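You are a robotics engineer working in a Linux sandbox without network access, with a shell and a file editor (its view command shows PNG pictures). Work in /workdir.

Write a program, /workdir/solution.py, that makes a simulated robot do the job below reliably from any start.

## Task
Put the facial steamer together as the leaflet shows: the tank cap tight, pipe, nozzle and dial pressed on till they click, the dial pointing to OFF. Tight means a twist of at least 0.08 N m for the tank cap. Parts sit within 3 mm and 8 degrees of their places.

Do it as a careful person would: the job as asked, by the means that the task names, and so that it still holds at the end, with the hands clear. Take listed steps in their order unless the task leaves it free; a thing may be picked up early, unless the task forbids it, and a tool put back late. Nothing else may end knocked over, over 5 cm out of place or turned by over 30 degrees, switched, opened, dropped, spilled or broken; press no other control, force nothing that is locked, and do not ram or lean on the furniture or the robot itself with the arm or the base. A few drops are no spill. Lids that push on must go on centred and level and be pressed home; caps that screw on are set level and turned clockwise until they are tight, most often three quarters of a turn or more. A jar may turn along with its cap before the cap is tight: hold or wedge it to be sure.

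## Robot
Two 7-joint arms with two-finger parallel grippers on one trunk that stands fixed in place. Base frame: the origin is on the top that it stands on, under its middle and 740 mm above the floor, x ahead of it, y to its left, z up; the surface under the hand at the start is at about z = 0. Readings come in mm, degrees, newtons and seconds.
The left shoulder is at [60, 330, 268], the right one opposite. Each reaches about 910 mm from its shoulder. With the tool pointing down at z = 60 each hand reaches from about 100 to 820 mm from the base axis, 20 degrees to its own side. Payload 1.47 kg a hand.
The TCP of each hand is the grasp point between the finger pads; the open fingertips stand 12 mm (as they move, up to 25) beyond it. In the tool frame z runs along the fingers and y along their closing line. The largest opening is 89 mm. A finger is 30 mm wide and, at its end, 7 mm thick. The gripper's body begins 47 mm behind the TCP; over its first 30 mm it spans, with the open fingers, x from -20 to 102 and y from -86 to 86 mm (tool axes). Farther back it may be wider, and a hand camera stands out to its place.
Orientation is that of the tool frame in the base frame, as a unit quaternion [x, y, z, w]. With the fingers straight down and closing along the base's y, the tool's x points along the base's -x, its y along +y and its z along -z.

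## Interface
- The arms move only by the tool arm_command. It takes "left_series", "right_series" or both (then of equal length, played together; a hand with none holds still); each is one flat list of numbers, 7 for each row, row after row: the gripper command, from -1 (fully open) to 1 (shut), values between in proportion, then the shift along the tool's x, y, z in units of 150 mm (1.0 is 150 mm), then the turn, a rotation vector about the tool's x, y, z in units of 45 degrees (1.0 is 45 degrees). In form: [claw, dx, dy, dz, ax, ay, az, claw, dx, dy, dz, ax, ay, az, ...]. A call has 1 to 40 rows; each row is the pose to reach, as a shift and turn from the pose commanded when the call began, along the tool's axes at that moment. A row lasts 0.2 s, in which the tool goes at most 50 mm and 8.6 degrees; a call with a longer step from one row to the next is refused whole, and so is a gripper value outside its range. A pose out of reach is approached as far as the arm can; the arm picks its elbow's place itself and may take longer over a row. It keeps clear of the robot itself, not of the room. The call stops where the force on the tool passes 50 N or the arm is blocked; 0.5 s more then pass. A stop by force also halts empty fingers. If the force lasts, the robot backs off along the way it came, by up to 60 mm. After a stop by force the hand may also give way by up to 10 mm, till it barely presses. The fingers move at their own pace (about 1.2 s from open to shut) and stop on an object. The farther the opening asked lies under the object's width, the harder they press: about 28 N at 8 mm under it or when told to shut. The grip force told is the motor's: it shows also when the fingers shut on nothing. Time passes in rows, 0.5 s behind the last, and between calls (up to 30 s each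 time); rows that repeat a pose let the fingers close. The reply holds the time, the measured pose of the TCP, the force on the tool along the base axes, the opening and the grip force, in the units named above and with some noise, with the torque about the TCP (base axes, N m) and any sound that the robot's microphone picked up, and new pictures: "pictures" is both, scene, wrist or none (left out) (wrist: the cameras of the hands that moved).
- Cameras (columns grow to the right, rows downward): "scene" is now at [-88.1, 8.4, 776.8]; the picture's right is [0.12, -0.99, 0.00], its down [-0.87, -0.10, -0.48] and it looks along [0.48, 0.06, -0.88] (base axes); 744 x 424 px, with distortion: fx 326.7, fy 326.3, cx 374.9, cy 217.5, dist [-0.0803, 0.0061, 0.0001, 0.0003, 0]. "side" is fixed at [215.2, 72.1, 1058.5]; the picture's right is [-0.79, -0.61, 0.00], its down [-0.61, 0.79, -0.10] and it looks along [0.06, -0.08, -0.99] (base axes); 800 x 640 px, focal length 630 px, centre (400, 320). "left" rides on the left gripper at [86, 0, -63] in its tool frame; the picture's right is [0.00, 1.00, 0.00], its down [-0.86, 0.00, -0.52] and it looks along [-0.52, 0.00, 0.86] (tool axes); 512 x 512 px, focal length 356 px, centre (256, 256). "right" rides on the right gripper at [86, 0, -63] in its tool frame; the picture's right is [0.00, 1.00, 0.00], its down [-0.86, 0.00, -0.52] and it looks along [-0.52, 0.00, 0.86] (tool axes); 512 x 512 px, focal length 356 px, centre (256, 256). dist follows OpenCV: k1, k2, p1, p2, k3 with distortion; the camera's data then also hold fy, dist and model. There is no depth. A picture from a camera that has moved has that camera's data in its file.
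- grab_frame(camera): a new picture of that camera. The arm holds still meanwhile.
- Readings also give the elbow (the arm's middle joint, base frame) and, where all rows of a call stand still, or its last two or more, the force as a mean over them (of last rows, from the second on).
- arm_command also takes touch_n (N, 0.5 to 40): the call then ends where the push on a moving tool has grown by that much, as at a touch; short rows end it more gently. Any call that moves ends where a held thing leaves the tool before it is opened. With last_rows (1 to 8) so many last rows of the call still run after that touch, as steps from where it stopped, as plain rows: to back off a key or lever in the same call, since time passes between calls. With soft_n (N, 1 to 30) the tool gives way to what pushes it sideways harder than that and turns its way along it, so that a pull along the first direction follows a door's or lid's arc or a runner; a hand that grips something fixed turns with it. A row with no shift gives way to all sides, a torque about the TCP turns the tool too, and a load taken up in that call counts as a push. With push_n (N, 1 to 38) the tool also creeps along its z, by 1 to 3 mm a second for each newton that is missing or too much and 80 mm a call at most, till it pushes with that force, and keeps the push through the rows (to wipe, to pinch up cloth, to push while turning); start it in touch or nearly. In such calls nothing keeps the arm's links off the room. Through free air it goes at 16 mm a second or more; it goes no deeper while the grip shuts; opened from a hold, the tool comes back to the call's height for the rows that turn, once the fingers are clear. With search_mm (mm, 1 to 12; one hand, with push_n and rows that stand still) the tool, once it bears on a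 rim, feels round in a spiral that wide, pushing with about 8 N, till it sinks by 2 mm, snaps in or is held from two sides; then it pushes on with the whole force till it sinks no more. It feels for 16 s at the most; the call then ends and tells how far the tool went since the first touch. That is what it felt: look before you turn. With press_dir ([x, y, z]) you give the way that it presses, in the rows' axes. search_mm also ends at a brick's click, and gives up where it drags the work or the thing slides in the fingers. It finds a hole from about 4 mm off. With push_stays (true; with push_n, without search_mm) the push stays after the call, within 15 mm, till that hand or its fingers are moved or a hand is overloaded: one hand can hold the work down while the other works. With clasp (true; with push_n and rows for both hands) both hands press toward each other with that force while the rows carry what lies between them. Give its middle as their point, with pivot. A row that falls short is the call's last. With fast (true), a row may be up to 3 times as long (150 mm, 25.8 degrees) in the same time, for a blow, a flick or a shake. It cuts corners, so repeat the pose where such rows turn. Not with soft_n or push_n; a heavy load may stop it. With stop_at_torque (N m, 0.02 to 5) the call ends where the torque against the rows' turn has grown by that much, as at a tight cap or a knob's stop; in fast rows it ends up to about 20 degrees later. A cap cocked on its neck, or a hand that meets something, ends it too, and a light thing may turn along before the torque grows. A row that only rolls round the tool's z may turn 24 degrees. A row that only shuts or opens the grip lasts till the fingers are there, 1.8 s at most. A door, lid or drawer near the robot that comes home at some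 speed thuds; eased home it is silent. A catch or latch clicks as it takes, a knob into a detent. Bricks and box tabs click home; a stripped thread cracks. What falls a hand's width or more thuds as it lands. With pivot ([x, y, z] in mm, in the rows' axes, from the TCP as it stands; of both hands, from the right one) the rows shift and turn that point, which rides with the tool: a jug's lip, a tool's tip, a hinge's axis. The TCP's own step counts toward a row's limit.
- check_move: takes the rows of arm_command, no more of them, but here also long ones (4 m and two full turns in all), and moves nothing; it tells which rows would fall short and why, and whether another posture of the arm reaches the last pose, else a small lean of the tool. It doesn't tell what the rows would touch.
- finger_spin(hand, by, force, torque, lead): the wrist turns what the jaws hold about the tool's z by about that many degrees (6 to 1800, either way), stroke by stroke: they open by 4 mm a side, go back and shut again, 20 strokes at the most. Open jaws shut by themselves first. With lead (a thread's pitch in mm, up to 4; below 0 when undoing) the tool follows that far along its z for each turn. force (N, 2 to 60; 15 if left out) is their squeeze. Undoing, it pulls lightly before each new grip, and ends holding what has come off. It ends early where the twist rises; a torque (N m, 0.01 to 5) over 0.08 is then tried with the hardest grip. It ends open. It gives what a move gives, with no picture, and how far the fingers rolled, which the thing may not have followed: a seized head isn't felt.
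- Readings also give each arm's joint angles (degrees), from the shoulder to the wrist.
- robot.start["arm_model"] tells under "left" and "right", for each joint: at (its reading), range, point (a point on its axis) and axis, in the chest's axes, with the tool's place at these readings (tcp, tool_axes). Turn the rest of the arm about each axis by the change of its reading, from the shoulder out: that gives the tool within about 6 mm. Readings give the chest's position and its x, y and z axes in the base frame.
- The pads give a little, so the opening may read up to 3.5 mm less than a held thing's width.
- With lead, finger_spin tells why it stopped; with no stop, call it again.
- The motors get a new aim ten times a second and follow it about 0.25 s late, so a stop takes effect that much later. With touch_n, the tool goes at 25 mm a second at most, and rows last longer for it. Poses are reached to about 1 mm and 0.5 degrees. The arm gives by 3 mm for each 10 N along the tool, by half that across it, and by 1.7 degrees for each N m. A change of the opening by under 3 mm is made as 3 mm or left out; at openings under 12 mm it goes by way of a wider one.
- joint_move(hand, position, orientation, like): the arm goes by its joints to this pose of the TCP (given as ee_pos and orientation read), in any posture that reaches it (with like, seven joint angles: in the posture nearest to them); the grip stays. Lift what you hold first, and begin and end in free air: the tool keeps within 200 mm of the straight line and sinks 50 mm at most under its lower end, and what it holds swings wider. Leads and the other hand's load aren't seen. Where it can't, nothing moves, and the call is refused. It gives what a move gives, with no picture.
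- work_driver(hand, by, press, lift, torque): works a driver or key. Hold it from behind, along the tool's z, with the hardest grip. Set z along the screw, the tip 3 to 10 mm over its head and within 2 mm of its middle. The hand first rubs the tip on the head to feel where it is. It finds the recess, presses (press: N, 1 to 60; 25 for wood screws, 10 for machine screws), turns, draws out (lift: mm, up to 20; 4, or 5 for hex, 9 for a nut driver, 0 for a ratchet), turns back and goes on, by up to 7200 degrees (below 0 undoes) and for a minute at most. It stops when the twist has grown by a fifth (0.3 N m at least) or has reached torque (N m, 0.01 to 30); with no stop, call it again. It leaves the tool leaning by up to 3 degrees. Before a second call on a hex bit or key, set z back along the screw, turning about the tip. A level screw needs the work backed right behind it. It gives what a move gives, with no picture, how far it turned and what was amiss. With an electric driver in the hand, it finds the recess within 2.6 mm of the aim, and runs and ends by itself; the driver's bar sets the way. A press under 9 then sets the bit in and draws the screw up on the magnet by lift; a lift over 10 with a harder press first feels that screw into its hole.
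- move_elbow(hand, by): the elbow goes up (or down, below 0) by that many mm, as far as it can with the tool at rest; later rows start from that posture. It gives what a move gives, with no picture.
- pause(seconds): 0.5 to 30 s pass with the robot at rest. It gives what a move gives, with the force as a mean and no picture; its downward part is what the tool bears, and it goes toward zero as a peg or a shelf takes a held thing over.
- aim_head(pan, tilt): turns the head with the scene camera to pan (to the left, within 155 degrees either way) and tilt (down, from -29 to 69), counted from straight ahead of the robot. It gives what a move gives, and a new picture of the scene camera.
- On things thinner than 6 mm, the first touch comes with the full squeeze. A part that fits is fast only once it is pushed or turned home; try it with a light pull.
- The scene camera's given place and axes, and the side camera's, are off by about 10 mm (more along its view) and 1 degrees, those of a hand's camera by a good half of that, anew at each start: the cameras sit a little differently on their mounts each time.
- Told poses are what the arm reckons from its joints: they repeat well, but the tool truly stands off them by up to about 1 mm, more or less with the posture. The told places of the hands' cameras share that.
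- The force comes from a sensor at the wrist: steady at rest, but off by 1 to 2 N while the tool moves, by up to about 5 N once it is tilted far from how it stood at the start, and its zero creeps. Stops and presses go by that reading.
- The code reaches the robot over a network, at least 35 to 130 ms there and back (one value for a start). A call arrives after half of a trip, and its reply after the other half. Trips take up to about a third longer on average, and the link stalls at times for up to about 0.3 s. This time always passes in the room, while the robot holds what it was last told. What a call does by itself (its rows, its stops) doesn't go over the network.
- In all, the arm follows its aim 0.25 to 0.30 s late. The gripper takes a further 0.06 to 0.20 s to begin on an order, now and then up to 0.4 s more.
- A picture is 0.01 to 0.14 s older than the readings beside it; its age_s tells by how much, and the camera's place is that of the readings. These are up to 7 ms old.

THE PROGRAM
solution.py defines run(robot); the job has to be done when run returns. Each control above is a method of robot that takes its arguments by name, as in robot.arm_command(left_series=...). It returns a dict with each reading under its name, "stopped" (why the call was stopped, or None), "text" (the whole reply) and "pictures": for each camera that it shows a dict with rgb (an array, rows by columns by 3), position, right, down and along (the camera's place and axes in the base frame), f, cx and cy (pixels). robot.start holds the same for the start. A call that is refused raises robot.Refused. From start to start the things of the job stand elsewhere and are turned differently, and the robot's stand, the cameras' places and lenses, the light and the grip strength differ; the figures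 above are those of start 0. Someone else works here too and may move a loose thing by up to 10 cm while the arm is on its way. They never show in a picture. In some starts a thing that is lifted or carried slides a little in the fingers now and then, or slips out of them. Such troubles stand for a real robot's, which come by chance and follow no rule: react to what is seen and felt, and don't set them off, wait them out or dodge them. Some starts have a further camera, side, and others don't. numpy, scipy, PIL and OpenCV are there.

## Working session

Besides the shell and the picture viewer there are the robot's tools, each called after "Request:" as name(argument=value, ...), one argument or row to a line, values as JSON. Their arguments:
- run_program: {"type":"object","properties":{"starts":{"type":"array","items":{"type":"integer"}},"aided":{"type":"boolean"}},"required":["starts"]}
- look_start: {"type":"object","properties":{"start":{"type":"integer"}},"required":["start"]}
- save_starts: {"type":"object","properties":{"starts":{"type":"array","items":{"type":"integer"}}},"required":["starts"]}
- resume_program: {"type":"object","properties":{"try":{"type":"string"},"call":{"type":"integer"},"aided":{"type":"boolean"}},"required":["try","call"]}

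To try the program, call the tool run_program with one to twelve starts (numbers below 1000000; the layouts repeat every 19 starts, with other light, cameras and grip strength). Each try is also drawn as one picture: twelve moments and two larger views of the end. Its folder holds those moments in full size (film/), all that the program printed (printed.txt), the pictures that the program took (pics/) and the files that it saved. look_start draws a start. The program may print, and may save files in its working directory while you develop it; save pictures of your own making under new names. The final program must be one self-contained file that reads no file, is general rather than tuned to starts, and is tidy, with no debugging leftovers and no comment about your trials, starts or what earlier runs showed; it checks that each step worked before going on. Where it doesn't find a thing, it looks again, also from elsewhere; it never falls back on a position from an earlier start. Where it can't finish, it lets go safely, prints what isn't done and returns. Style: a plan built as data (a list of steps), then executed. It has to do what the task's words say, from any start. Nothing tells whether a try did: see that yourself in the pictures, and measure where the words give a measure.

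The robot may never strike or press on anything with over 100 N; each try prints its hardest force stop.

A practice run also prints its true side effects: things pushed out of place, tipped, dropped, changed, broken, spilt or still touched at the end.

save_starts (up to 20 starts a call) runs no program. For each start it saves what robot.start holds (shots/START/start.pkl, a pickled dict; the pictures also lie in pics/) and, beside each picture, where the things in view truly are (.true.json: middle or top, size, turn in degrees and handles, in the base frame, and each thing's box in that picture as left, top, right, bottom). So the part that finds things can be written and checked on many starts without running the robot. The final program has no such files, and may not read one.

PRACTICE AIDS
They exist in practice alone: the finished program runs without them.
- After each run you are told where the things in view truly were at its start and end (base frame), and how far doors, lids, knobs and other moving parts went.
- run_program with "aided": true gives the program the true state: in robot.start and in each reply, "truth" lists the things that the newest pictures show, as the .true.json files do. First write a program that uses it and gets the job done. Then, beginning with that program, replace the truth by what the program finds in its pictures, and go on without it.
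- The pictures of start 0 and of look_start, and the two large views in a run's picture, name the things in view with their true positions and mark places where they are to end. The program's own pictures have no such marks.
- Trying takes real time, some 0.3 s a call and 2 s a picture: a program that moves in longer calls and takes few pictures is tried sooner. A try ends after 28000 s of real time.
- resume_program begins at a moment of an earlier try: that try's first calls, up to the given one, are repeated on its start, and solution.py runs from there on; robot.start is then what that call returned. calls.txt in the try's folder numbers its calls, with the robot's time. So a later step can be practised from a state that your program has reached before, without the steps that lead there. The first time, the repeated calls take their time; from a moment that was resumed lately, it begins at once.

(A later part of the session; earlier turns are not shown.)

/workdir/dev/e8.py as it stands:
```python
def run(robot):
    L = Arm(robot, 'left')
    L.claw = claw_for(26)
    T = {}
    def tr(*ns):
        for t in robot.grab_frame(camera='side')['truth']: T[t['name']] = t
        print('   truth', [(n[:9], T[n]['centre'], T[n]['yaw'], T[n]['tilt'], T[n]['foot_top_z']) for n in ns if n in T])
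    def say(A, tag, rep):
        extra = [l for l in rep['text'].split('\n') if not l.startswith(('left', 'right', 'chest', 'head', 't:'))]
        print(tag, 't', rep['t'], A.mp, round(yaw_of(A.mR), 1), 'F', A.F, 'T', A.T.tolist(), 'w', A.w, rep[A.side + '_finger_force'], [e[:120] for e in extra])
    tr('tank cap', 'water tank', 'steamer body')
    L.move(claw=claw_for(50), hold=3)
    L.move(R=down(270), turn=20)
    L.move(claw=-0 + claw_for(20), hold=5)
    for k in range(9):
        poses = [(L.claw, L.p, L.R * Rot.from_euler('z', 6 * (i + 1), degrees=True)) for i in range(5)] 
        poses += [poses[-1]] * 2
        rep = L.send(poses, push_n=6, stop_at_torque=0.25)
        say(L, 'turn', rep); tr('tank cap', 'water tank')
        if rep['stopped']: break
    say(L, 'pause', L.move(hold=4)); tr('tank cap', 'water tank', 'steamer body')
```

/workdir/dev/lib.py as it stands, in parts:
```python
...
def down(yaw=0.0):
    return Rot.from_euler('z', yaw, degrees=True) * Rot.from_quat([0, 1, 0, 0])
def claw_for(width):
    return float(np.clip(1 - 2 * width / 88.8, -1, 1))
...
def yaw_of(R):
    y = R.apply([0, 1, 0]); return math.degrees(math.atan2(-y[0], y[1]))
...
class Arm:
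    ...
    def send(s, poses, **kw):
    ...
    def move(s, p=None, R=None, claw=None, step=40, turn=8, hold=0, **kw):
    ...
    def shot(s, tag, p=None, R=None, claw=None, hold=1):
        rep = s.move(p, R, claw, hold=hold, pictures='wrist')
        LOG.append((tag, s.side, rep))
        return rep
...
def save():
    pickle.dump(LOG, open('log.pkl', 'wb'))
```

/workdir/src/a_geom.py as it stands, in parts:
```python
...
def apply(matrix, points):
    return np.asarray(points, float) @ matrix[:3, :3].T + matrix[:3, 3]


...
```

Request:
resume_program(
  try="008_start3",
  call=62,
  aided=true,
)

```text
start 3: the program ran to its end; ended at 122 s after 24 calls; force stops 0; side effects: steamer tank cap is still touched; picture: runs/009_start3/film.png
truly, at the start (base frame, mm): steamer body middle [246.0, 41.0, 32.0], turned -90.0 degrees; charcoal filter middle [295.0, 307.0, 19.0], turned -90.0 degrees; water tank middle [285.0, 372.0, 53.0], turned -90.0 degrees; aroma basket middle [216.0, -193.0, 18.0], turned -92.0 degrees; aroma wick middle [286.0, -201.0, 23.0], turned -92.0 degrees; tank cap middle [225.0, 242.0, 13.0], turned -90.0 degrees; steam pipe middle [275.0, -356.0, 54.0], turned -92.0 degrees; swivel nozzle middle [270.0, -273.0, 41.0], turned -72.0 degrees; dial knob middle [295.0, 247.0, 13.0], turned -150.0 degrees; steamer leaflet middle [540.0, -33.0, 133.0], turned -85.0 degrees; left steamer tray middle [255.0, 327.0, 7.0], turned -90.0 degrees; right steamer tray middle [243.0, -279.0, 7.0], turned -92.0 degrees; honey stock carton middle [640.0, 425.0, 55.0], turned -91.0 degrees
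truly, at the end (base frame, mm): steamer body middle [246.0, 41.0, 32.0], turned -90.0 degrees; water tank middle [269.0, 83.0, 94.0], turned -163.0 degrees; aroma basket middle [216.0, -193.0, 18.0], turned -92.0 degrees; aroma wick middle [286.0, -201.0, 23.0], turned -92.0 degrees; tank cap middle [269.0, 83.0, 140.0], turned -179.0 degrees; steam pipe middle [275.0, -356.0, 54.0], turned -92.0 degrees; swivel nozzle middle [270.0, -273.0, 41.0], turned -72.0 degrees; dial knob middle [296.0, 256.0, 13.0], turned -150.0 degrees; steamer leaflet middle [540.0, -33.0, 133.0], turned -85.0 degrees; left steamer tray middle [256.0, 336.0, 7.0], turned -90.0 degrees; right steamer tray middle [243.0, -279.0, 7.0], turned -92.0 degrees
69.0, 83.0, 143.0], 91.0, 0, [134.0, 151.0]), ('water tan', [269.0, 83.0, 94.0], -157.0, 0, [45.0, 143.0]), ('steamer b', [246.0, 41.0, 32.0], -90.0, 0, [0.0, 63.0])]
turn t 103.3 [268.7  83.1 163.4] -120.2 F [0.2 1.5 5.5] T [0.2, -0.03, 0.01] w 36.1 28.1 []
   truth [('tank cap', [268.0, 83.0, 142.0], 61.0, 0, [134.0, 151.0]), ('water tan', [268.0, 83.0, 94.0], -159.0, 0, [45.0, 143.0])]
turn t 105.4 [268.7  83.2 163.1] -150.3 F [-0.6  0.7  6. ] T [0.32, 0.08, 0.0] w 36.1 28.1 []
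   truth [('tank cap', [268.0, 83.0, 142.0], 31.0, 0, [133.0, 151.0]), ('water tan', [268.0, 83.0, 94.0], -159.0, 0, [45.0, 143.0])]
turn t 107.5 [268.8  82.9 162.8] 179.5 F [-1.1  0.4  5.9] T [0.3, 0.01, 0.01] w 36.1 27.6 []
   truth [('tank cap', [268.0, 83.0, 142.0], 1.0, 0, [133.0, 150.0]), ('water tan', [268.0, 83.0, 94.0], -160.0, 0, [45.0, 143.0])]
turn t 109.5 [268.5  82.6 162.6] 149.9 F [-0.2 -0.3  5.3] T [0.12, 0.03, 0.01] w 36.1 28.1 []
   truth [('tank cap', [268.0, 83.0, 142.0], -29.0, 0, [133.0, 150.0]), ('water tan', [268.0, 83.0, 94.0], -160.0, 0, [45.0, 143.0])]
turn t 111.8 [268.5  82.7 162.4] 119.7 F [-0.9 -0.3  5.2] T [0.17, -0.07, 0.02] w 36.1 28.0 []
   truth [('tank cap', [268.0, 83.0, 141.0], -59.0, 0, [133.0, 150.0]), ('water tan', [268.0, 83.0, 94.0], -160.0, 0, [45.0, 143.0])]
turn t 113.9 [268.7  82.9 162.1] 89.8 F [-0.6 -0.4  5.9] T [0.14, -0.04, 0.01] w 36.1 27.8 []
   truth [('tank cap', [269.0, 83.0, 141.0], -89.0, 0, [132.0, 150.0]), ('water tan', [269.0, 83.0, 94.0], -161.0, 0, [45.0, 143.0])]
turn t 115.9 [268.8  82.9 161.9] 59.5 F [-1.1 -0.2  6.2] T [0.13, 0.08, 0.01] w 36.1 28.2 []
   truth [('tank cap', [269.0, 83.0, 141.0], -119.0, 0, [132.0, 149.0]), ('water tan', [269.0, 83.0, 94.0], -161.0, 0, [45.0, 143.0])]
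turn t 118.0 [268.8  82.5 161.7] 29.7 F [-1.6  1.   6.8] T [0.09, 0.01, 0.0] w 36.1 28.0 []
   truth [('tank cap', [269.0, 83.0, 141.0], -149.0, 0, [132.0, 149.0]), ('water tan', [269.0, 83.0, 94.0], -162.0, 0, [45.0, 143.0])]
turn t 120.1 [268.6  82.9 161.4] -0.3 F [-1.2  1.3  6.6] T [0.19, 0.03, 0.01] w 36.1 27.8 []
   truth [('tank cap', [269.0, 83.0, 140.0], -179.0, 0, [132.0, 149.0]), ('water tan', [269.0, 83.0, 94.0], -163.0, 0, [45.0, 143.0])]
pause t 121.8 [268.6  82.9 161.4] -0.3 F [-1.1  1.4  6.8] T [0.21, 0.04, 0.01] w 36.1 27.4 []
   truth [('tank cap', [269.0, 83.0, 140.0], -179.0, 0, [132.0, 149.0]), ('water tan', [269.0, 83.0, 94.0], -163.0, 0, [45.0, 143.0]), ('steamer b', [246.0, 41.0, 32.0], -90.0, 0, [0.0, 63.0])]
```

```bash
cd /workdir && cat runs/009_start3/calls.txt | tail -5; python - <<'EOF'
s=open('dev/e8.py').read()
s=s.replace("""    for k in range(9):""","""    for k in range(9):""").replace("if rep['stopped']: break","if rep['stopped']: break")
open('dev/e9.py','w').write(s)
EOF
cat dev/lib.py dev/e9.py > solution.py
```

```text
82 118.1 s grab_frame
83 120.1 s arm_command
84 120.2 s grab_frame
85 121.8 s arm_command
86 121.8 s grab_frame
```

Request:
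resume_program(
  try="009_start3",
  call=86,
  aided=true,
)

```text
start 3: the program ran to its end; ended at 151 s after 24 calls; force stops 0; side effects: steamer tank cap is still touched; picture: runs/010_start3/film.png
truly, at the start (base frame, mm): steamer body middle [246.0, 41.0, 32.0], turned -90.0 degrees; charcoal filter middle [295.0, 307.0, 19.0], turned -90.0 degrees; water tank middle [285.0, 372.0, 53.0], turned -90.0 degrees; aroma basket middle [216.0, -193.0, 18.0], turned -92.0 degrees; aroma wick middle [286.0, -201.0, 23.0], turned -92.0 degrees; tank cap middle [225.0, 242.0, 13.0], turned -90.0 degrees; steam pipe middle [275.0, -356.0, 54.0], turned -92.0 degrees; swivel nozzle middle [270.0, -273.0, 41.0], turned -72.0 degrees; dial knob middle [295.0, 247.0, 13.0], turned -150.0 degrees; steamer leaflet middle [540.0, -33.0, 133.0], turned -85.0 degrees; left steamer tray middle [255.0, 327.0, 7.0], turned -90.0 degrees; right steamer tray middle [243.0, -279.0, 7.0], turned -92.0 degrees; honey stock carton middle [640.0, 425.0, 55.0], turned -91.0 degrees
truly, at the end (base frame, mm): steamer body middle [247.0, 41.0, 32.0], turned -90.0 degrees; water tank middle [269.0, 83.0, 94.0], turned 107.0 degrees; aroma basket middle [216.0, -193.0, 18.0], turned -92.0 degrees; aroma wick middle [286.0, -201.0, 23.0], turned -92.0 degrees; tank cap middle [269.0, 83.0, 139.0], turned -89.0 degrees; steam pipe middle [275.0, -356.0, 54.0], turned -92.0 degrees; swivel nozzle middle [270.0, -273.0, 41.0], turned -72.0 degrees; dial knob middle [296.0, 256.0, 13.0], turned -150.0 degrees; left steamer tray middle [256.0, 336.0, 7.0], turned -90.0 degrees; steamer leaflet middle [540.0, -33.0, 133.0], turned -85.0 degrees; right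 steamer tray middle [243.0, -279.0, 7.0], turned -92.0 degrees
ap', [269.0, 83.0, 140.0], -179.0, 0, [132.0, 149.0]), ('water tan', [269.0, 83.0, 94.0], -163.0, 0, [45.0, 143.0]), ('steamer b', [246.0, 41.0, 32.0], -90.0, 0, [0.0, 63.0])]
turn t 132.2 [268.5  83.3 158.1] -120.1 F [0.1 0.8 5.2] T [0.12, 0.07, 0.01] w 36.1 27.7 []
   truth [('tank cap', [268.0, 83.0, 140.0], 151.0, 0, [132.0, 149.0]), ('water tan', [268.0, 83.0, 94.0], -163.0, 0, [45.0, 143.0])]
turn t 134.3 [268.3  82.9 157.9] -149.9 F [0.5 0.9 5.8] T [0.23, 0.01, 0.01] w 36.1 28.2 []
   truth [('tank cap', [268.0, 83.0, 140.0], 121.0, 0, [131.0, 148.0]), ('water tan', [268.0, 83.0, 94.0], -163.0, 0, [45.0, 143.0])]
turn t 136.4 [268.3  83.1 157.6] -179.9 F [-0.1 -0.2  6.1] T [0.18, -0.04, 0.01] w 36.1 27.7 []
   truth [('tank cap', [268.0, 83.0, 140.0], 91.0, 0, [131.0, 148.0]), ('water tan', [268.0, 83.0, 94.0], -164.0, 0, [45.0, 143.0])]
turn t 138.4 [268.6  82.9 157.6] 150.1 F [-0.4 -0.8  4.8] T [-0.04, -0.08, 0.0] w 36.1 28.1 []
   truth [('tank cap', [268.0, 83.0, 139.0], 61.0, 0, [131.0, 148.0]), ('water tan', [268.0, 83.0, 94.0], -166.0, 0, [45.0, 143.0])]
turn t 140.5 [268.5  82.7 157.3] 120.0 F [-0.2  0.2  5.8] T [0.08, -0.03, 0.01] w 36.1 27.7 []
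   truth [('tank cap', [268.0, 83.0, 139.0], 31.0, 0, [131.0, 148.0]), ('water tan', [268.0, 83.0, 94.0], -166.0, 0, [45.0, 143.0])]
turn t 142.8 [268.6  82.7 157.1] 90.2 F [-1.1 -0.2  6.2] T [0.12, 0.0, 0.02] w 36.1 27.6 []
   truth [('tank cap', [269.0, 83.0, 139.0], 2.0, 0, [130.0, 147.0]), ('water tan', [269.0, 83.0, 94.0], -174.0, 0, [45.0, 143.0])]
turn t 144.9 [268.6  83.2 156.9] 60.0 F [-1.8  0.3  5.9] T [0.12, 0.01, 0.04] w 36.1 27.6 []
   truth [('tank cap', [269.0, 84.0, 139.0], -29.0, 0, [130.0, 147.0]), ('water tan', [269.0, 84.0, 94.0], 163.0, 0, [45.0, 143.0])]
turn t 147.0 [268.6  83.2 156.9] 30.0 F [-2.2  0.1  5.9] T [0.13, 0.04, 0.03] w 36.1 28.6 []
   truth [('tank cap', [269.0, 83.0, 139.0], -59.0, 0, [130.0, 147.0]), ('water tan', [269.0, 83.0, 94.0], 137.0, 0, [45.0, 143.0])]
turn t 149.1 [268.4  83.3 156.9] 0.1 F [-2.3  0.3  6.3] T [0.15, 0.03, 0.06] w 36.1 28.0 []
   truth [('tank cap', [269.0, 83.0, 139.0], -89.0, 0, [130.0, 147.0]), ('water tan', [269.0, 83.0, 94.0], 107.0, 0, [45.0, 143.0])]
pause t 150.8 [268.4  83.3 156.9] -0.0 F [-2.5  0.2  6.3] T [0.16, 0.07, 0.04] w 36.1 27.6 []
   truth [('tank cap', [269.0, 83.0, 139.0], -89.0, 0, [130.0, 147.0]), ('water tan', [269.0, 83.0, 94.0], 107.0, 0, [45.0, 143.0]), ('steamer b', [247.0, 41.0, 32.0], -90.0, 0, [0.0, 63.0])]
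```

```bash
cd /workdir && cat > dev/e9.py <<'EOF'
def run(robot):
    L = Arm(robot, 'left')
    L.claw = claw_for(26)
    T = {}
    def tr():
        for t in robot.grab_frame(camera='side')['truth']: T[t['name']] = t
        c, k, b = T['tank cap'], T['water tank'], T.get('steamer body')
        print('   cap', c['yaw'], c['foot_top_z'], 'tank', k['yaw'], k['tilt'], 'rel', (c['yaw'] - k['yaw']) % 360, b and b['yaw'])
    def say(A, tag, rep):
        extra = [l for l in rep['text'].split('\n') if not l.startswith(('left', 'right', 'chest', 'head', 't:'))]
        print(tag, A.mp, round(yaw_of(A.mR), 1), 'F', A.F, 'T', A.T.tolist(), 'w', A.w, rep[A.side + '_finger_force'], [e[:70] for e in extra])
    say(L, 'open', L.move(claw=claw_for(50), hold=3))
    say(L, 'back', L.move(L.p + [0, 0, 5], R=down(270), turn=20))
    say(L, 'shut', L.move(claw=1, hold=5))
    say(L, 'push', L.send([(1, L.p, L.R)] * 5, push_n=20))
    for k in range(9):
        poses = [(L.claw, L.p, L.R * Rot.from_euler('z', 6 * (i + 1), degrees=True)) for i in range(5)] 
        poses += [poses[-1]] * 2
        rep = L.send(poses, push_n=20, stop_at_torque=0.25)
        say(L, 'turn', rep); tr()
        if rep['stopped']: break
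    say(L, 'pause', L.move(hold=4)); tr()
    say(L, 'open', L.move(claw=claw_for(50), hold=3)); tr()
EOF
cat dev/lib.py dev/e9.py > solution.py
```

```text
(no output)
```

Request:
resume_program(
  try="009_start3",
  call=86,
  aided=true,
)

```text
start 3: the program ran to its end; ended at 156 s after 26 calls; force stops 0; side effects: none; picture: runs/011_start3/film.png
truly, at the start (base frame, mm): steamer body middle [246.0, 41.0, 32.0], turned -90.0 degrees; charcoal filter middle [295.0, 307.0, 19.0], turned -90.0 degrees; water tank middle [285.0, 372.0, 53.0], turned -90.0 degrees; aroma basket middle [216.0, -193.0, 18.0], turned -92.0 degrees; aroma wick middle [286.0, -201.0, 23.0], turned -92.0 degrees; tank cap middle [225.0, 242.0, 13.0], turned -90.0 degrees; steam pipe middle [275.0, -356.0, 54.0], turned -92.0 degrees; swivel nozzle middle [270.0, -273.0, 41.0], turned -72.0 degrees; dial knob middle [295.0, 247.0, 13.0], turned -150.0 degrees; steamer leaflet middle [540.0, -33.0, 133.0], turned -85.0 degrees; left steamer tray middle [255.0, 327.0, 7.0], turned -90.0 degrees; right steamer tray middle [243.0, -279.0, 7.0], turned -92.0 degrees; honey stock carton middle [640.0, 425.0, 55.0], turned -91.0 degrees
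truly, at the end (base frame, mm): steamer body middle [247.0, 41.0, 32.0], turned -90.0 degrees; water tank middle [269.0, 83.0, 94.0], turned 128.0 degrees; aroma basket middle [216.0, -193.0, 18.0], turned -92.0 degrees; aroma wick middle [286.0, -201.0, 23.0], turned -92.0 degrees; tank cap middle [269.0, 83.0, 139.0], turned -77.0 degrees; steam pipe middle [275.0, -356.0, 54.0], turned -92.0 degrees; swivel nozzle middle [270.0, -273.0, 41.0], turned -72.0 degrees; dial knob middle [296.0, 256.0, 13.0], turned -150.0 degrees; steamer leaflet middle [540.0, -33.0, 133.0], turned -85.0 degrees; left steamer tray middle [256.0, 336.0, 7.0], turned -90.0 degrees; right steamer tray middle [243.0, -279.0, 7.0], turned -92.0 degrees
open [268.4  83.2 161.4] -0.3 F [-0.  -0.5 -0.2] T [0.06, -0.02, 0.0] w 49.9 0.0 []
back [268.2  84.  164.2] -89.9 F [-0.1 -0.6 -0.2] T [0.09, -0.03, -0.01] w 49.9 0.1 []
shut [268.4  84.  164.3] -90.0 F [-0.2 -0.7  0. ] T [0.11, -0.02, -0.01] w 36.1 28.0 []
push [270.   81.9 164.3] -90.0 F [-3.8  4.1 17. ] T [0.16, 0.19, -0.01] w 36.1 27.2 []
turn [269.9  81.8 163.6] -119.9 F [-3.4  4.3 19.9] T [0.22, 0.17, 0.01] w 36.1 27.8 []
   cap 151.0 [131.0, 150.0] tank -163.0 1 rel 314.0 -90.0
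turn [270.3  82.  162.7] -149.7 F [-3.5  4.2 19.5] T [0.16, 0.07, 0.01] w 36.1 27.7 []
   cap 121.0 [131.0, 149.0] tank -163.0 1 rel 284.0 -90.0
turn [270.   81.6 162.2] -179.7 F [-3.2  4.  18.9] T [0.23, 0.0, 0.02] w 36.1 28.1 []
   cap 91.0 [131.0, 149.0] tank -163.0 1 rel 254.0 -90.0
turn [270.3  81.3 161.5] 150.0 F [-3.5  3.9 19.2] T [0.22, -0.01, 0.02] w 36.1 28.0 []
   cap 61.0 [131.0, 149.0] tank -163.0 1 rel 224.0 -90.0
turn [270.   81.  160.4] 120.3 F [-3.4  3.4 19. ] T [0.16, 0.02, 0.02] w 36.1 27.9 []
   cap 31.0 [130.0, 148.0] tank -163.0 1 rel 194.0 -90.0
turn [269.1  81.2 159.1] 90.1 F [-4.1  3.9 19.5] T [0.16, 0.09, 0.09] w 36.1 27.8 []
   cap 2.0 [130.0, 148.0] tank -164.0 1 rel 166.0 -90.0
turn [268.5  81.2 156. ] 60.5 F [-7.4  2.4 19.7] T [0.22, 0.22, 0.14] w 35.2 27.9 []
   cap -17.0 [130.0, 148.0] tank -172.0 1 rel 155.0 -90.0
turn [268.4  81.2 155.9] 30.3 F [-6.5  2.4 19.1] T [0.19, 0.2, 0.1] w 35.2 27.7 []
   cap -47.0 [130.0, 148.0] tank 158.0 1 rel 155.0 -90.0
turn [268.5  82.1 156. ] 0.5 F [-7.2  4.1 20.5] T [0.44, 0.12, 0.22] w 35.2 28.1 []
   cap -76.0 [130.0, 148.0] tank 129.0 2 rel 155.0 -90.0
pause [268.5  81.9 156. ] 0.3 F [-6.8  4.7 20.9] T [0.39, 0.12, 0.13] w 35.2 28.0 []
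   cap -76.0 [130.0, 148.0] tank 129.0 2 rel 155.0 -90.0
open [268.5  82.1 156.1] 0.3 F [-0.5 -0.7  0. ] T [0.11, -0.08, 0.0] w 50.4 0.0 []
   cap -77.0 [130.0, 147.0] tank 128.0 0 rel 155.0 -90.0
```

```bash
cd /workdir
sed -n '86,104p' runs/010_start3/calls.txt; cat > dev/e10.py <<'EOF'
PUSH, SHIFT = 8, 5
def run(robot):
    L = Arm(robot, 'left')
    L.claw = claw_for(26)
    T = {}
    def tr():
        for t in robot.grab_frame(camera='side')['truth']: T[t['name']] = t
        c, k, b = T['tank cap'], T['water tank'], T.get('steamer body')
        print('   cap', c['yaw'], c['foot_top_z'], 'tank', k['yaw'], k['tilt'], k['foot_top_z'], 'rel', (c['yaw'] - k['yaw']) % 360, b and (b['centre'], b['yaw']))
    def say(A, tag, rep):
        extra = [l for l in rep['text'].split('\n') if not l.startswith(('left', 'right', 'chest', 'head', 't:'))]
        print(tag, A.mp, round(yaw_of(A.mR), 1), 'F', A.F, 'T', A.T.tolist(), 'w', A.w, [e[:50] for e in extra])
    L.move(claw=claw_for(50), hold=3)
    L.move([268.5, 83, 162], R=down(240), turn=20)
    say(L, 'shut', L.move(claw=1, hold=5))
    say(L, 'push', L.send([(1, L.p, L.R)] * 5, push_n=PUSH))
    d = np.array([-22, -42, 0]) / 47.4
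    for k in range(SHIFT):
        say(L, 'lean', L.send([(1, L.p + d, L.R)] * 3, push_n=PUSH))
    tr()
    for k in range(6):
        poses = [(L.claw, L.p, L.R * Rot.from_euler('z', 5 * (i + 1), degrees=True)) for i in range(3)] 
        poses += [poses[-1]] * 2
        rep = L.send(poses, push_n=PUSH, stop_at_torque=0.25)
        say(L, 'turn', rep); tr()
        if rep['stopped']: break
    say(L, 'open', L.move(claw=claw_for(50), hold=3)); tr()
EOF
cat dev/lib.py dev/e10.py > solution.py
```

```text
86 121.8 s grab_frame
87 121.9 s grab_frame
88 124.2 s arm_command
89 127.8 s arm_command
90 130.2 s arm_command
91 132.2 s arm_command
92 132.3 s grab_frame
93 134.3 s arm_command
94 134.4 s grab_frame
95 136.4 s arm_command
96 136.4 s grab_frame
97 138.4 s arm_command
98 138.5 s grab_frame
99 140.5 s arm_command
100 140.8 s grab_frame
101 142.8 s arm_command
102 142.9 s grab_frame
103 144.9 s arm_command
104 145.0 s grab_frame
```

Request:
resume_program(
  try="010_start3",
  call=100,
  aided=true,
)

```text
start 3: the program ran to its end; ended at 168 s after 24 calls; force stops 0; side effects: none; picture: runs/012_start3/film.png
truly, at the start (base frame, mm): steamer body middle [246.0, 41.0, 32.0], turned -90.0 degrees; charcoal filter middle [295.0, 307.0, 19.0], turned -90.0 degrees; water tank middle [285.0, 372.0, 53.0], turned -90.0 degrees; aroma basket middle [216.0, -193.0, 18.0], turned -92.0 degrees; aroma wick middle [286.0, -201.0, 23.0], turned -92.0 degrees; tank cap middle [225.0, 242.0, 13.0], turned -90.0 degrees; steam pipe middle [275.0, -356.0, 54.0], turned -92.0 degrees; swivel nozzle middle [270.0, -273.0, 41.0], turned -72.0 degrees; dial knob middle [295.0, 247.0, 13.0], turned -150.0 degrees; steamer leaflet middle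 [540.0, -33.0, 133.0], turned -85.0 degrees; left steamer tray middle [255.0, 327.0, 7.0], turned -90.0 degrees; right steamer tray middle [243.0, -279.0, 7.0], turned -92.0 degrees; honey stock carton middle [640.0, 425.0, 55.0], turned -91.0 degrees
truly, at the end (base frame, mm): steamer body middle [246.0, 41.0, 32.0], turned -90.0 degrees; water tank middle [268.0, 83.0, 94.0], turned 146.0 degrees; aroma basket middle [216.0, -193.0, 18.0], turned -92.0 degrees; aroma wick middle [286.0, -201.0, 23.0], turned -92.0 degrees; tank cap middle [268.0, 83.0, 139.0], turned -59.0 degrees; steam pipe middle [275.0, -356.0, 54.0], turned -92.0 degrees; swivel nozzle middle [270.0, -273.0, 41.0], turned -72.0 degrees; dial knob middle [296.0, 256.0, 13.0], turned -150.0 degrees; steamer leaflet middle [540.0, -33.0, 133.0], turned -85.0 degrees; left steamer tray middle [256.0, 336.0, 7.0], turned -90.0 degrees; right steamer tray middle [243.0, -279.0, 7.0], turned -92.0 degrees
shut [268.3  83.8 158.6] -119.7 F [-0.4 -0.5 -0.1] T [0.15, -0.08, -0.01] w 36.1 []
push [268.9  83.3 158.4] -119.7 F [-1.5  1.   7.5] T [0.28, 0.1, -0.02] w 36.1 []
lean [268.8  83.1 158.5] -119.7 F [-0.7  2.2  8.3] T [0.26, 0.1, -0.01] w 36.1 []
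lean [267.8  82.  158.8] -119.8 F [0.2 3.4 7.6] T [0.27, -0.03, 0.02] w 36.1 []
lean [267.5  81.3 159. ] -119.8 F [0.  4.1 8.8] T [0.31, 0.08, 0.01] w 36.1 []
lean [267.   80.7 159.2] -119.8 F [0.  3.4 8. ] T [0.25, 0.01, 0.0] w 36.1 []
lean [266.7  79.5 159.2] -119.8 F [0.4 3.4 8.7] T [0.29, 0.0, 0.01] w 36.1 []
   cap 31.0 [130.0, 150.0] tank -166.0 3 [44.0, 146.0] rel 197.0 ([246.0, 41.0, 32.0], -90.0)
turn [266.2  79.5 159.1] -135.0 F [-0.   3.3  7.7] T [0.42, 0.05, 0.03] w 36.1 []
   cap 16.0 [130.0, 150.0] tank -166.0 3 [44.0, 146.0] rel 182.0 ([246.0, 41.0, 32.0], -90.0)
turn [266.   80.3 158.9] -149.7 F [-0.5  3.1  7.4] T [0.32, 0.05, 0.05] w 36.1 []
   cap 1.0 [130.0, 150.0] tank -167.0 3 [44.0, 146.0] rel 168.0 ([246.0, 41.0, 32.0], -90.0)
turn [266.1  80.2 158.7] -164.6 F [0.1 3.9 7.3] T [0.35, 0.01, 0.06] w 36.1 []
   cap -14.0 [130.0, 149.0] tank -177.0 2 [44.0, 145.0] rel 163.0 ([246.0, 41.0, 32.0], -90.0)
turn [266.4  80.6 158.5] -179.7 F [0.8 4.  7.5] T [0.44, 0.0, 0.1] w 36.1 []
   cap -29.0 [130.0, 149.0] tank 176.0 2 [44.0, 145.0] rel 155.0 ([246.0, 41.0, 32.0], -90.0)
turn [267.5  80.5 158.4] 165.1 F [1.1 4.  7.2] T [0.35, -0.13, 0.04] w 36.1 []
   cap -44.0 [130.0, 148.0] tank 161.0 2 [45.0, 145.0] rel 155.0 ([246.0, 41.0, 32.0], -90.0)
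turn [267.6  80.5 158.4] 150.2 F [2.3 4.3 7.8] T [0.43, -0.22, 0.06] w 36.1 []
   cap -59.0 [130.0, 148.0] tank 146.0 2 [45.0, 144.0] rel 155.0 ([246.0, 41.0, 32.0], -90.0)
open [267.6  80.8 158.4] 150.2 F [-0.1 -0.6 -0.3] T [0.09, -0.04, -0.01] w 49.9 []
   cap -59.0 [130.0, 147.0] tank 146.0 0 [45.0, 143.0] rel 155.0 ([246.0, 41.0, 32.0], -90.0)
```

```bash
cd /workdir && sed -i 's/PUSH, SHIFT = 8, 5/PUSH, SHIFT = 12, 10/; s/L.move(\[268.5, 83, 162\]/L.move([268.5, 83, 164]/' dev/e10.py && cat dev/lib.py dev/e10.py > solution.py
```

```text
(no output)
```

Request:
resume_program(
  try="010_start3",
  call=100,
  aided=true,
)

```text
start 3: the program ran to its end; ended at 175 s after 29 calls; force stops 0; side effects: none; picture: runs/013_start3/film.png
truly, at the start (base frame, mm): steamer body middle [246.0, 41.0, 32.0], turned -90.0 degrees; charcoal filter middle [295.0, 307.0, 19.0], turned -90.0 degrees; water tank middle [285.0, 372.0, 53.0], turned -90.0 degrees; aroma basket middle [216.0, -193.0, 18.0], turned -92.0 degrees; aroma wick middle [286.0, -201.0, 23.0], turned -92.0 degrees; tank cap middle [225.0, 242.0, 13.0], turned -90.0 degrees; steam pipe middle [275.0, -356.0, 54.0], turned -92.0 degrees; swivel nozzle middle [270.0, -273.0, 41.0], turned -72.0 degrees; dial knob middle [295.0, 247.0, 13.0], turned -150.0 degrees; steamer leaflet middle [540.0, -33.0, 133.0], turned -85.0 degrees; left steamer tray middle [255.0, 327.0, 7.0], turned -90.0 degrees; right steamer tray middle [243.0, -279.0, 7.0], turned -92.0 degrees; honey stock carton middle [640.0, 425.0, 55.0], turned -91.0 degrees
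truly, at the end (base frame, mm): steamer body middle [246.0, 41.0, 32.0], turned -90.0 degrees; water tank middle [268.0, 83.0, 94.0], turned 159.0 degrees; aroma basket middle [216.0, -193.0, 18.0], turned -92.0 degrees; aroma wick middle [286.0, -201.0, 23.0], turned -92.0 degrees; tank cap middle [268.0, 83.0, 139.0], turned -46.0 degrees; steam pipe middle [275.0, -356.0, 54.0], turned -92.0 degrees; swivel nozzle middle [270.0, -273.0, 41.0], turned -72.0 degrees; dial knob middle [296.0, 256.0, 13.0], turned -150.0 degrees; steamer leaflet middle [540.0, -33.0, 133.0], turned -85.0 degrees; left steamer tray middle [256.0, 336.0, 7.0], turned -90.0 degrees; right steamer tray middle [243.0, -279.0, 7.0], turned -92.0 degrees
shut [268.   83.8 161. ] -119.8 F [-0.5 -0.6 -0.1] T [0.14, -0.06, -0.01] w 36.1 []
push [268.9  82.8 160.6] -119.9 F [-3.   2.6 11.6] T [0.25, 0.05, -0.03] w 36.1 []
lean [268.9  82.6 160.7] -119.8 F [-2.4  4.2 12.6] T [0.26, 0.07, -0.02] w 36.1 []
lean [268.7  82.3 160.8] -119.8 F [-1.1  4.8 12.1] T [0.26, 0.08, -0.01] w 36.1 []
lean [268.   81.4 161. ] -119.7 F [-0.2  4.6 11.4] T [0.25, -0.02, 0.01] w 36.1 []
lean [267.7  80.4 161.1] -119.7 F [-0.4  4.8 12.7] T [0.31, 0.01, 0.01] w 36.1 []
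lean [267.   80.  161.4] -119.7 F [ 0.   4.  11.3] T [0.29, -0.02, 0.01] w 36.1 []
lean [267.1  78.7 161.5] -119.7 F [-0.2  4.4 12.6] T [0.31, 0.0, 0.02] w 36.1 []
lean [266.6  77.8 161.7] -119.7 F [-0.4  4.1 12.5] T [0.34, 0.0, 0.01] w 36.1 []
lean [265.9  76.3 161.9] -119.7 F [ 0.4  3.5 12.2] T [0.32, 0.01, 0.01] w 36.1 []
lean [265.7  75.9 162. ] -119.7 F [ 0.1  3.4 12.1] T [0.36, 0.04, 0.01] w 36.1 []
lean [265.3  75.2 162.3] -119.7 F [ 1.1  4.5 12. ] T [0.37, -0.05, 0.02] w 36.1 []
   cap 31.0 [130.0, 152.0] tank -166.0 6 [44.0, 149.0] rel 197.0 ([246.0, 41.0, 32.0], -90.0)
turn [264.6  75.2 161.8] -135.0 F [-1.   4.5 12.4] T [0.33, 0.22, 0.05] w 36.1 []
   cap 16.0 [130.0, 152.0] tank -166.0 6 [44.0, 149.0] rel 182.0 ([246.0, 41.0, 32.0], -90.0)
turn [264.6  75.4 161.3] -149.7 F [-0.7  5.1 11.5] T [0.35, 0.09, 0.11] w 36.1 []
   cap 1.0 [130.0, 152.0] tank -166.0 6 [44.0, 149.0] rel 167.0 ([246.0, 41.0, 32.0], -90.0)
turn [264.1  75.8 161.1] -164.5 F [ 0.6  5.7 11.3] T [0.52, 0.05, 0.2] w 36.1 []
   cap -13.0 [130.0, 151.0] tank -168.0 6 [44.0, 148.0] rel 155.0 ([246.0, 41.0, 32.0], -90.0)
turn [264.2  76.  160.7] -179.4 F [ 0.3  6.1 12.2] T [0.61, -0.01, 0.19] w 36.3 []
   cap -26.0 [130.0, 151.0] tank 179.0 5 [44.0, 148.0] rel 155.0 ([246.0, 41.0, 32.0], -90.0)
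turn [264.6  76.7 159.4] 165.5 F [-0.6  7.8 12. ] T [0.65, 0.01, 0.16] w 35.6 []
   cap -31.0 [130.0, 150.0] tank 174.0 5 [44.0, 147.0] rel 155.0 ([246.0, 41.0, 32.0], -90.0)
turn [264.7  77.1 159.3] 150.3 F [ 1.7  8.  11.6] T [0.74, -0.23, 0.09] w 35.6 []
   cap -46.0 [130.0, 151.0] tank 159.0 5 [45.0, 147.0] rel 155.0 ([246.0, 41.0, 32.0], -90.0)
open [264.4  77.3 159.6] 150.3 F [-0.2 -0.5 -0.2] T [0.08, -0.05, 0.0] w 49.5 []
   cap -46.0 [130.0, 147.0] tank 159.0 0 [45.0, 143.0] rel 155.0 ([246.0, 41.0, 32.0], -90.0)
```

```bash
cd /workdir && cat > dev/e11.py <<'EOF'
PUSH, LIMIT = 8, 0.6
def run(robot):
    L = Arm(robot, 'left')
    L.claw = claw_for(26)
    T = {}
    foot = np.array([268.3, 83, 45])
    def tr():
        for t in robot.grab_frame(camera='side')['truth']: T[t['name']] = t
        c, k, b = T['tank cap'], T['water tank'], T.get('steamer body')
        print('   cap', c['foot_top_z'], 'tank', k['yaw'], k['tilt'], k['foot_top_z'], 'rel', (c['yaw'] - k['yaw']) % 360, b and (b['centre'], b['yaw'], b['tilt']))
    def moment(): return L.T - T0 + np.cross(L.mp - foot, L.F - F0) / 1000
    def say(A, tag, rep):
        extra = [l for l in rep['text'].split('\n') if not l.startswith(('left', 'right', 'chest', 'head', 't:'))]
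        z = A.mR.apply([0, 0, -1])
        print(tag, A.mp, round(yaw_of(A.mR), 1), 'F', A.F, 'M', moment().round(2).tolist(), 'tw', round(float((A.T - T0) @ z), 3), 'w', A.w, [e[:50] for e in extra])
    L.move(claw=claw_for(50), hold=3)
    L.move([268.5, 83, 164], R=down(240), turn=20)
    rep = L.move(claw=1, hold=5); T0, F0 = L.T.copy(), L.F.copy()
    say(L, 'shut', rep)
    say(L, 'push', L.send([(1, L.p, L.R)] * 5, push_n=PUSH))
    d = np.array([-22, -42, 0]) / 47.4
    ax = np.cross([0, 0, 1], d)
    for k in range(10):
        Q = Rot.from_rotvec(ax * 1.0, degrees=True)
        say(L, 'lean', L.send([(1, foot + Q.apply(L.p - foot), Q * L.R)] * 4, push_n=PUSH))
        if -moment() @ ax > LIMIT: break
    tr()
    for k in range(6):
        poses = [(L.claw, L.p, L.R * Rot.from_euler('z', 5 * (i + 1), degrees=True)) for i in range(3)] 
        poses += [poses[-1]] * 2
        rep = L.send(poses, push_n=PUSH, stop_at_torque=0.25)
        say(L, 'turn', rep); tr()
        if rep['stopped']: break
    say(L, 'open', L.move(claw=claw_for(50), hold=3)); tr()
EOF
cat dev/lib.py dev/e11.py > solution.py
```

```text
(no output)
```

Request:
resume_program(
  try="010_start3",
  call=100,
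  aided=true,
)

```text
start 3: the program ran to its end; ended at 168 s after 22 calls; force stops 0; side effects: steamer tank cap is still touched; picture: runs/014_start3/film.png
truly, at the start (base frame, mm): steamer body middle [246.0, 41.0, 32.0], turned -90.0 degrees; charcoal filter middle [295.0, 307.0, 19.0], turned -90.0 degrees; water tank middle [285.0, 372.0, 53.0], turned -90.0 degrees; aroma basket middle [216.0, -193.0, 18.0], turned -92.0 degrees; aroma wick middle [286.0, -201.0, 23.0], turned -92.0 degrees; tank cap middle [225.0, 242.0, 13.0], turned -90.0 degrees; steam pipe middle [275.0, -356.0, 54.0], turned -92.0 degrees; swivel nozzle middle [270.0, -273.0, 41.0], turned -72.0 degrees; dial knob middle [295.0, 247.0, 13.0], turned -150.0 degrees; steamer leaflet middle [540.0, -33.0, 133.0], turned -85.0 degrees; left steamer tray middle [255.0, 327.0, 7.0], turned -90.0 degrees; right steamer tray middle [243.0, -279.0, 7.0], turned -92.0 degrees; honey stock carton middle [640.0, 425.0, 55.0], turned -91.0 degrees
truly, at the end (base frame, mm): steamer body middle [246.0, 41.0, 32.0], turned -90.0 degrees; water tank middle [268.0, 82.0, 94.0], turned -166.0 degrees; aroma basket middle [216.0, -193.0, 18.0], turned -92.0 degrees; aroma wick middle [286.0, -201.0, 23.0], turned -92.0 degrees; tank cap middle [268.0, 82.0, 139.0], turned -10.0 degrees; steam pipe middle [275.0, -356.0, 54.0], turned -92.0 degrees; swivel nozzle middle [270.0, -273.0, 41.0], turned -72.0 degrees; dial knob middle [296.0, 256.0, 13.0], turned -150.0 degrees; steamer leaflet middle [540.0, -33.0, 133.0], turned -85.0 degrees; left steamer tray middle [256.0, 336.0, 7.0], turned -90.0 degrees; right steamer tray middle [243.0, -279.0, 7.0], turned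 -92.0 degrees
shut [268.   83.8 161. ] -119.8 F [-0.5 -0.6 -0.1] M [0.0, 0.0, 0.0] tw 0.0 w 36.1 []
push [268.7  83.  160.7] -119.8 F [-1.3  0.7  7.4] M [-0.02, 0.09, -0.01] tw -0.01 w 36.1 []
lean [267.9  81.6 161.2] -119.7 F [-0.8  2.5  8.8] M [-0.28, 0.11, 0.01] tw 0.007 w 36.1 []
lean [267.1  80.2 161.3] -119.7 F [-0.7  2.2  7.8] M [-0.25, 0.11, -0.0] tw -0.006 w 36.1 []
lean [266.3  78.8 161.8] -119.7 F [-1.3  3.6  9. ] M [-0.32, 0.11, -0.01] tw -0.013 w 36.1 []
lean [265.3  76.6 162.2] -120.2 F [-0.2  2.5  8.2] M [-0.3, 0.14, 0.02] tw 0.022 w 36.1 []
lean [264.3  74.9 162.4] -119.9 F [-0.4  2.7  8.4] M [-0.31, 0.09, 0.02] tw 0.022 w 36.1 []
lean [263.4  73.3 162.4] -119.7 F [-0.5  4.7  9.4] M [-0.47, 0.22, 0.02] tw 0.023 w 36.1 []
lean [262.9  72.3 162.7] -119.8 F [1.6 5.7 8.8] M [-0.73, 0.34, -0.01] tw -0.012 w 36.1 []
   cap [130.0, 152.0] tank -166.0 7 [43.0, 149.0] rel 197.0 ([246.0, 41.0, 32.0], -90.0, 0)
turn [263.2  72.  162.6] -134.5 F [0.8 5.5 9.5] M [-0.66, 0.23, 0.03] tw 0.038 w 36.1 []
   cap [130.0, 152.0] tank -166.0 7 [43.0, 149.0] rel 182.0 ([246.0, 41.0, 32.0], -90.0, 0)
turn [263.1  71.9 162.5] -149.2 F [1.9 5.3 8.7] M [-0.67, 0.28, 0.11] tw 0.109 w 36.1 []
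   cap [130.0, 152.0] tank -166.0 7 [43.0, 149.0] rel 167.0 ([246.0, 41.0, 32.0], -90.0, 0)
turn [263.   71.8 162.3] -164.2 F [0.9 4.5 8.2] M [-0.6, 0.17, 0.19] tw 0.198 w 36.1 []
   cap [130.0, 152.0] tank -166.0 7 [44.0, 149.0] rel 155.0 ([246.0, 41.0, 32.0], -90.0, 0)
turn [262.   71.8 161.8] -177.8 F [-0.5  0.8  0.9] M [-0.24, 0.01, -0.11] tw -0.095 w 35.2 ['stopped in row 4 (left hand): the torque grew by t']
   cap [130.0, 151.0] tank -167.0 6 [44.0, 149.0] rel 156.0 ([246.0, 41.0, 32.0], -90.0, 0)
open [262.   71.9 161.7] -177.7 F [-0.3 -0.5  0.1] M [-0.01, 0.04, 0.01] tw 0.008 w 50.4 []
   cap [130.0, 148.0] tank -166.0 1 [45.0, 144.0] rel 156.0 ([246.0, 41.0, 32.0], -90.0, 0)
```

```bash
cd /workdir
cat > dev/e12.py <<'EOF'
def tip(w): return float(np.interp(w,[0,12,24,36,52,70,89],[24.4,25.3,25.2,24.6,22.7,18.5,12.3]))
def run(robot):
    L = Arm(robot, 'left')
    L.claw = claw_for(6)
    T = {}
    def tr(*ns):
        for t in robot.grab_frame(camera='side')['truth']: T[t['name']] = t
        for t in robot.grab_frame(camera='left')['truth']: T[t['name']] = t
        print('   truth', [(n[:9], T[n]['centre'], T[n]['yaw'], T[n]['tilt'], T[n]['foot_top_z']) for n in ns if n in T])
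    def say(A, tag, rep):
        extra = [l for l in rep['text'].split('\n') if not l.startswith(('left', 'right', 'chest', 'head', 't:'))]
        print(tag, A.mp, round(yaw_of(A.mR), 1), 'F', A.F, 'T', A.T.tolist(), 'w', A.w, [e[:50] for e in extra])
    for f in (4, 8, 14):
        say(L, 'push %d' % f, L.send([(L.claw, L.p, L.R)] * 8, push_n=f)); tr('charcoal filter')
    L.move(claw=claw_for(26), hold=3); L.move([L.p[0], L.p[1], 230]); tr('charcoal filter', 'dial knob', 'steamer body')
    c = np.array(T['dial knob']['centre'])
    L.move([c[0], c[1], 200], down(90), claw_for(44)); L.shot('dial pre', [c[0], c[1], 80]); tr('dial knob')
    c = np.array(T['dial knob']['centre'])
    L.move([c[0], c[1], 4 + 6 + tip(24)], step=15)
    say(L, 'grip', L.shot('dial grip', claw=claw_for(14), hold=5))
    say(L, 'lift', L.shot('dial held', [c[0], c[1], 200])); tr('dial knob')
    b = T['steamer body']; xy = np.array(b['centre']) * [1, 1, 0] + Rot.from_euler('z', b['yaw'], degrees=True).apply([0, -37, 0])
    yaw = 90 + b['yaw'] - T['dial knob']['yaw']
    L.move([xy[0], xy[1], 200], down(yaw)); L.shot('dial over', [xy[0], xy[1], 110]); tr('dial knob')
    L.move([xy[0], xy[1], 92])
    say(L, 'touch', L.move([xy[0], xy[1], 70], step=3, touch_n=3)); tr('dial knob')
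    for f in (4, 8, 12, 16):
        say(L, 'push %d' % f, L.send([(L.claw, L.p, L.R)] * 6, push_n=f)); tr('dial knob')
    L.move(claw=claw_for(36), hold=3); L.shot('dial done', L.p + [0, 0, 50]); tr('dial knob', 'steamer body')
    save()
EOF
cat dev/lib.py dev/e12.py > solution.py
```

```text
(no output)
```

Request:
resume_program(
  try="008_start3",
  call=15,
  aided=true,
)

```text
start 3: the program ran to its end; ended at 68 s after 46 calls; force stops 0; side effects: none; picture: runs/015_start3/film.png
truly, at the start (base frame, mm): steamer body middle [246.0, 41.0, 32.0], turned -90.0 degrees; charcoal filter middle [295.0, 307.0, 19.0], turned -90.0 degrees; water tank middle [285.0, 372.0, 53.0], turned -90.0 degrees; aroma basket middle [216.0, -193.0, 18.0], turned -92.0 degrees; aroma wick middle [286.0, -201.0, 23.0], turned -92.0 degrees; tank cap middle [225.0, 242.0, 13.0], turned -90.0 degrees; steam pipe middle [275.0, -356.0, 54.0], turned -92.0 degrees; swivel nozzle middle [270.0, -273.0, 41.0], turned -72.0 degrees; dial knob middle [295.0, 247.0, 13.0], turned -150.0 degrees; steamer leaflet middle [540.0, -33.0, 133.0], turned -85.0 degrees; left steamer tray middle [255.0, 327.0, 7.0], turned -90.0 degrees; right steamer tray middle [243.0, -279.0, 7.0], turned -92.0 degrees; honey stock carton middle [640.0, 425.0, 55.0], turned -91.0 degrees
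truly, at the end (base frame, mm): steamer body middle [246.0, 41.0, 32.0], turned -90.0 degrees; charcoal filter middle [268.0, 83.0, 60.0], turned -60.0 degrees; water tank middle [285.0, 372.0, 53.0], turned -90.0 degrees; aroma basket middle [216.0, -193.0, 18.0], turned -92.0 degrees; aroma wick middle [286.0, -201.0, 23.0], turned -92.0 degrees; tank cap middle [225.0, 242.0, 13.0], turned -90.0 degrees; steam pipe middle [275.0, -356.0, 54.0], turned -92.0 degrees; swivel nozzle middle [270.0, -273.0, 41.0], turned -72.0 degrees; dial knob middle [210.0, 41.0, 55.0], turned -89.0 degrees; left steamer tray middle [255.0, 327.0, 7.0], turned -90.0 degrees; steamer leaflet middle [540.0, -33.0, 133.0], turned -85.0 degrees; right steamer tray middle [243.0, -279.0, 7.0], turned -92.0 degrees
push 4 [268.5  83.1  95. ] 120.0 F [-1.2  2.1  4.1] T [0.08, 0.06, -0.01] w 16.1 []
   truth [('charcoal ', [268.0, 83.0, 66.0], -60.0, 0, [51.0, 81.0])]
push 8 [268.4  83.1  94.9] 120.2 F [-1.1  3.7  7.6] T [0.1, 0.02, 0.0] w 16.1 []
   truth [('charcoal ', [268.0, 83.0, 66.0], -60.0, 0, [51.0, 81.0])]
push 14 [268.6  82.7  88.9] 120.0 F [-1.6  4.9 11.4] T [0.17, 0.02, -0.01] w 16.1 []
   truth [('charcoal ', [268.0, 83.0, 60.0], -60.0, 2, [45.0, 76.0])]
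   truth [('charcoal ', [268.0, 83.0, 60.0], -60.0, 2, [45.0, 76.0]), ('dial knob', [295.0, 247.0, 13.0], -150.0, 0, [4.0, 21.0]), ('steamer b', [246.0, 41.0, 32.0], -90.0, 0, [0.0, 63.0])]
   truth [('dial knob', [295.0, 247.0, 13.0], -150.0, 0, [4.0, 21.0])]
grip [294.1 246.9  34.7] 90.1 F [-0.1 -0.4 -0.4] T [0.06, 0.01, 0.0] w 24.0 []
lift [294.1 246.9 199.6] 90.1 F [ 0.1 -0.6 -1.1] T [0.08, 0.02, -0.01] w 24.0 []
   truth [('dial knob', [294.0, 247.0, 178.0], -150.0, 0, [169.0, 186.0])]
   truth [('dial knob', [209.0, 41.0, 88.0], -90.0, 0, [79.0, 96.0])]
touch [209.   40.4  85.1] 150.0 F [0.3 0.  0. ] T [0.01, 0.04, 0.0] w 24.0 ['stopped in row 4 (left hand): the force on the too']
   truth [('dial knob', [209.0, 40.0, 63.0], -90.0, 0, [55.0, 72.0])]
push 4 [209.   40.4  85.1] 150.0 F [-0.6  1.3  3.6] T [0.08, 0.06, 0.0] w 24.0 []
   truth [('dial knob', [209.0, 40.0, 63.0], -90.0, 0, [55.0, 72.0])]
push 8 [209.   40.3  85.1] 150.0 F [-1.6  2.9  7.8] T [0.12, 0.07, 0.01] w 24.0 []
   truth [('dial knob', [209.0, 40.0, 63.0], -90.0, 0, [54.0, 72.0])]
push 12 [209.1  40.3  85. ] 150.0 F [-2.6  4.6 12.1] T [0.25, 0.12, 0.02] w 24.0 []
   truth [('dial knob', [209.0, 40.0, 63.0], -90.0, 1, [54.0, 72.0])]
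push 16 [209.5  40.1  84.6] 150.1 F [-2.1  4.9 15.2] T [0.24, 0.06, 0.01] w 24.0 []
   truth [('dial knob', [209.0, 40.0, 63.0], -90.0, 3, [53.0, 72.0])]
   truth [('dial knob', [210.0, 41.0, 55.0], -89.0, 0, [46.0, 63.0]), ('steamer b', [246.0, 41.0, 32.0], -90.0, 0, [0.0, 63.0])]
```

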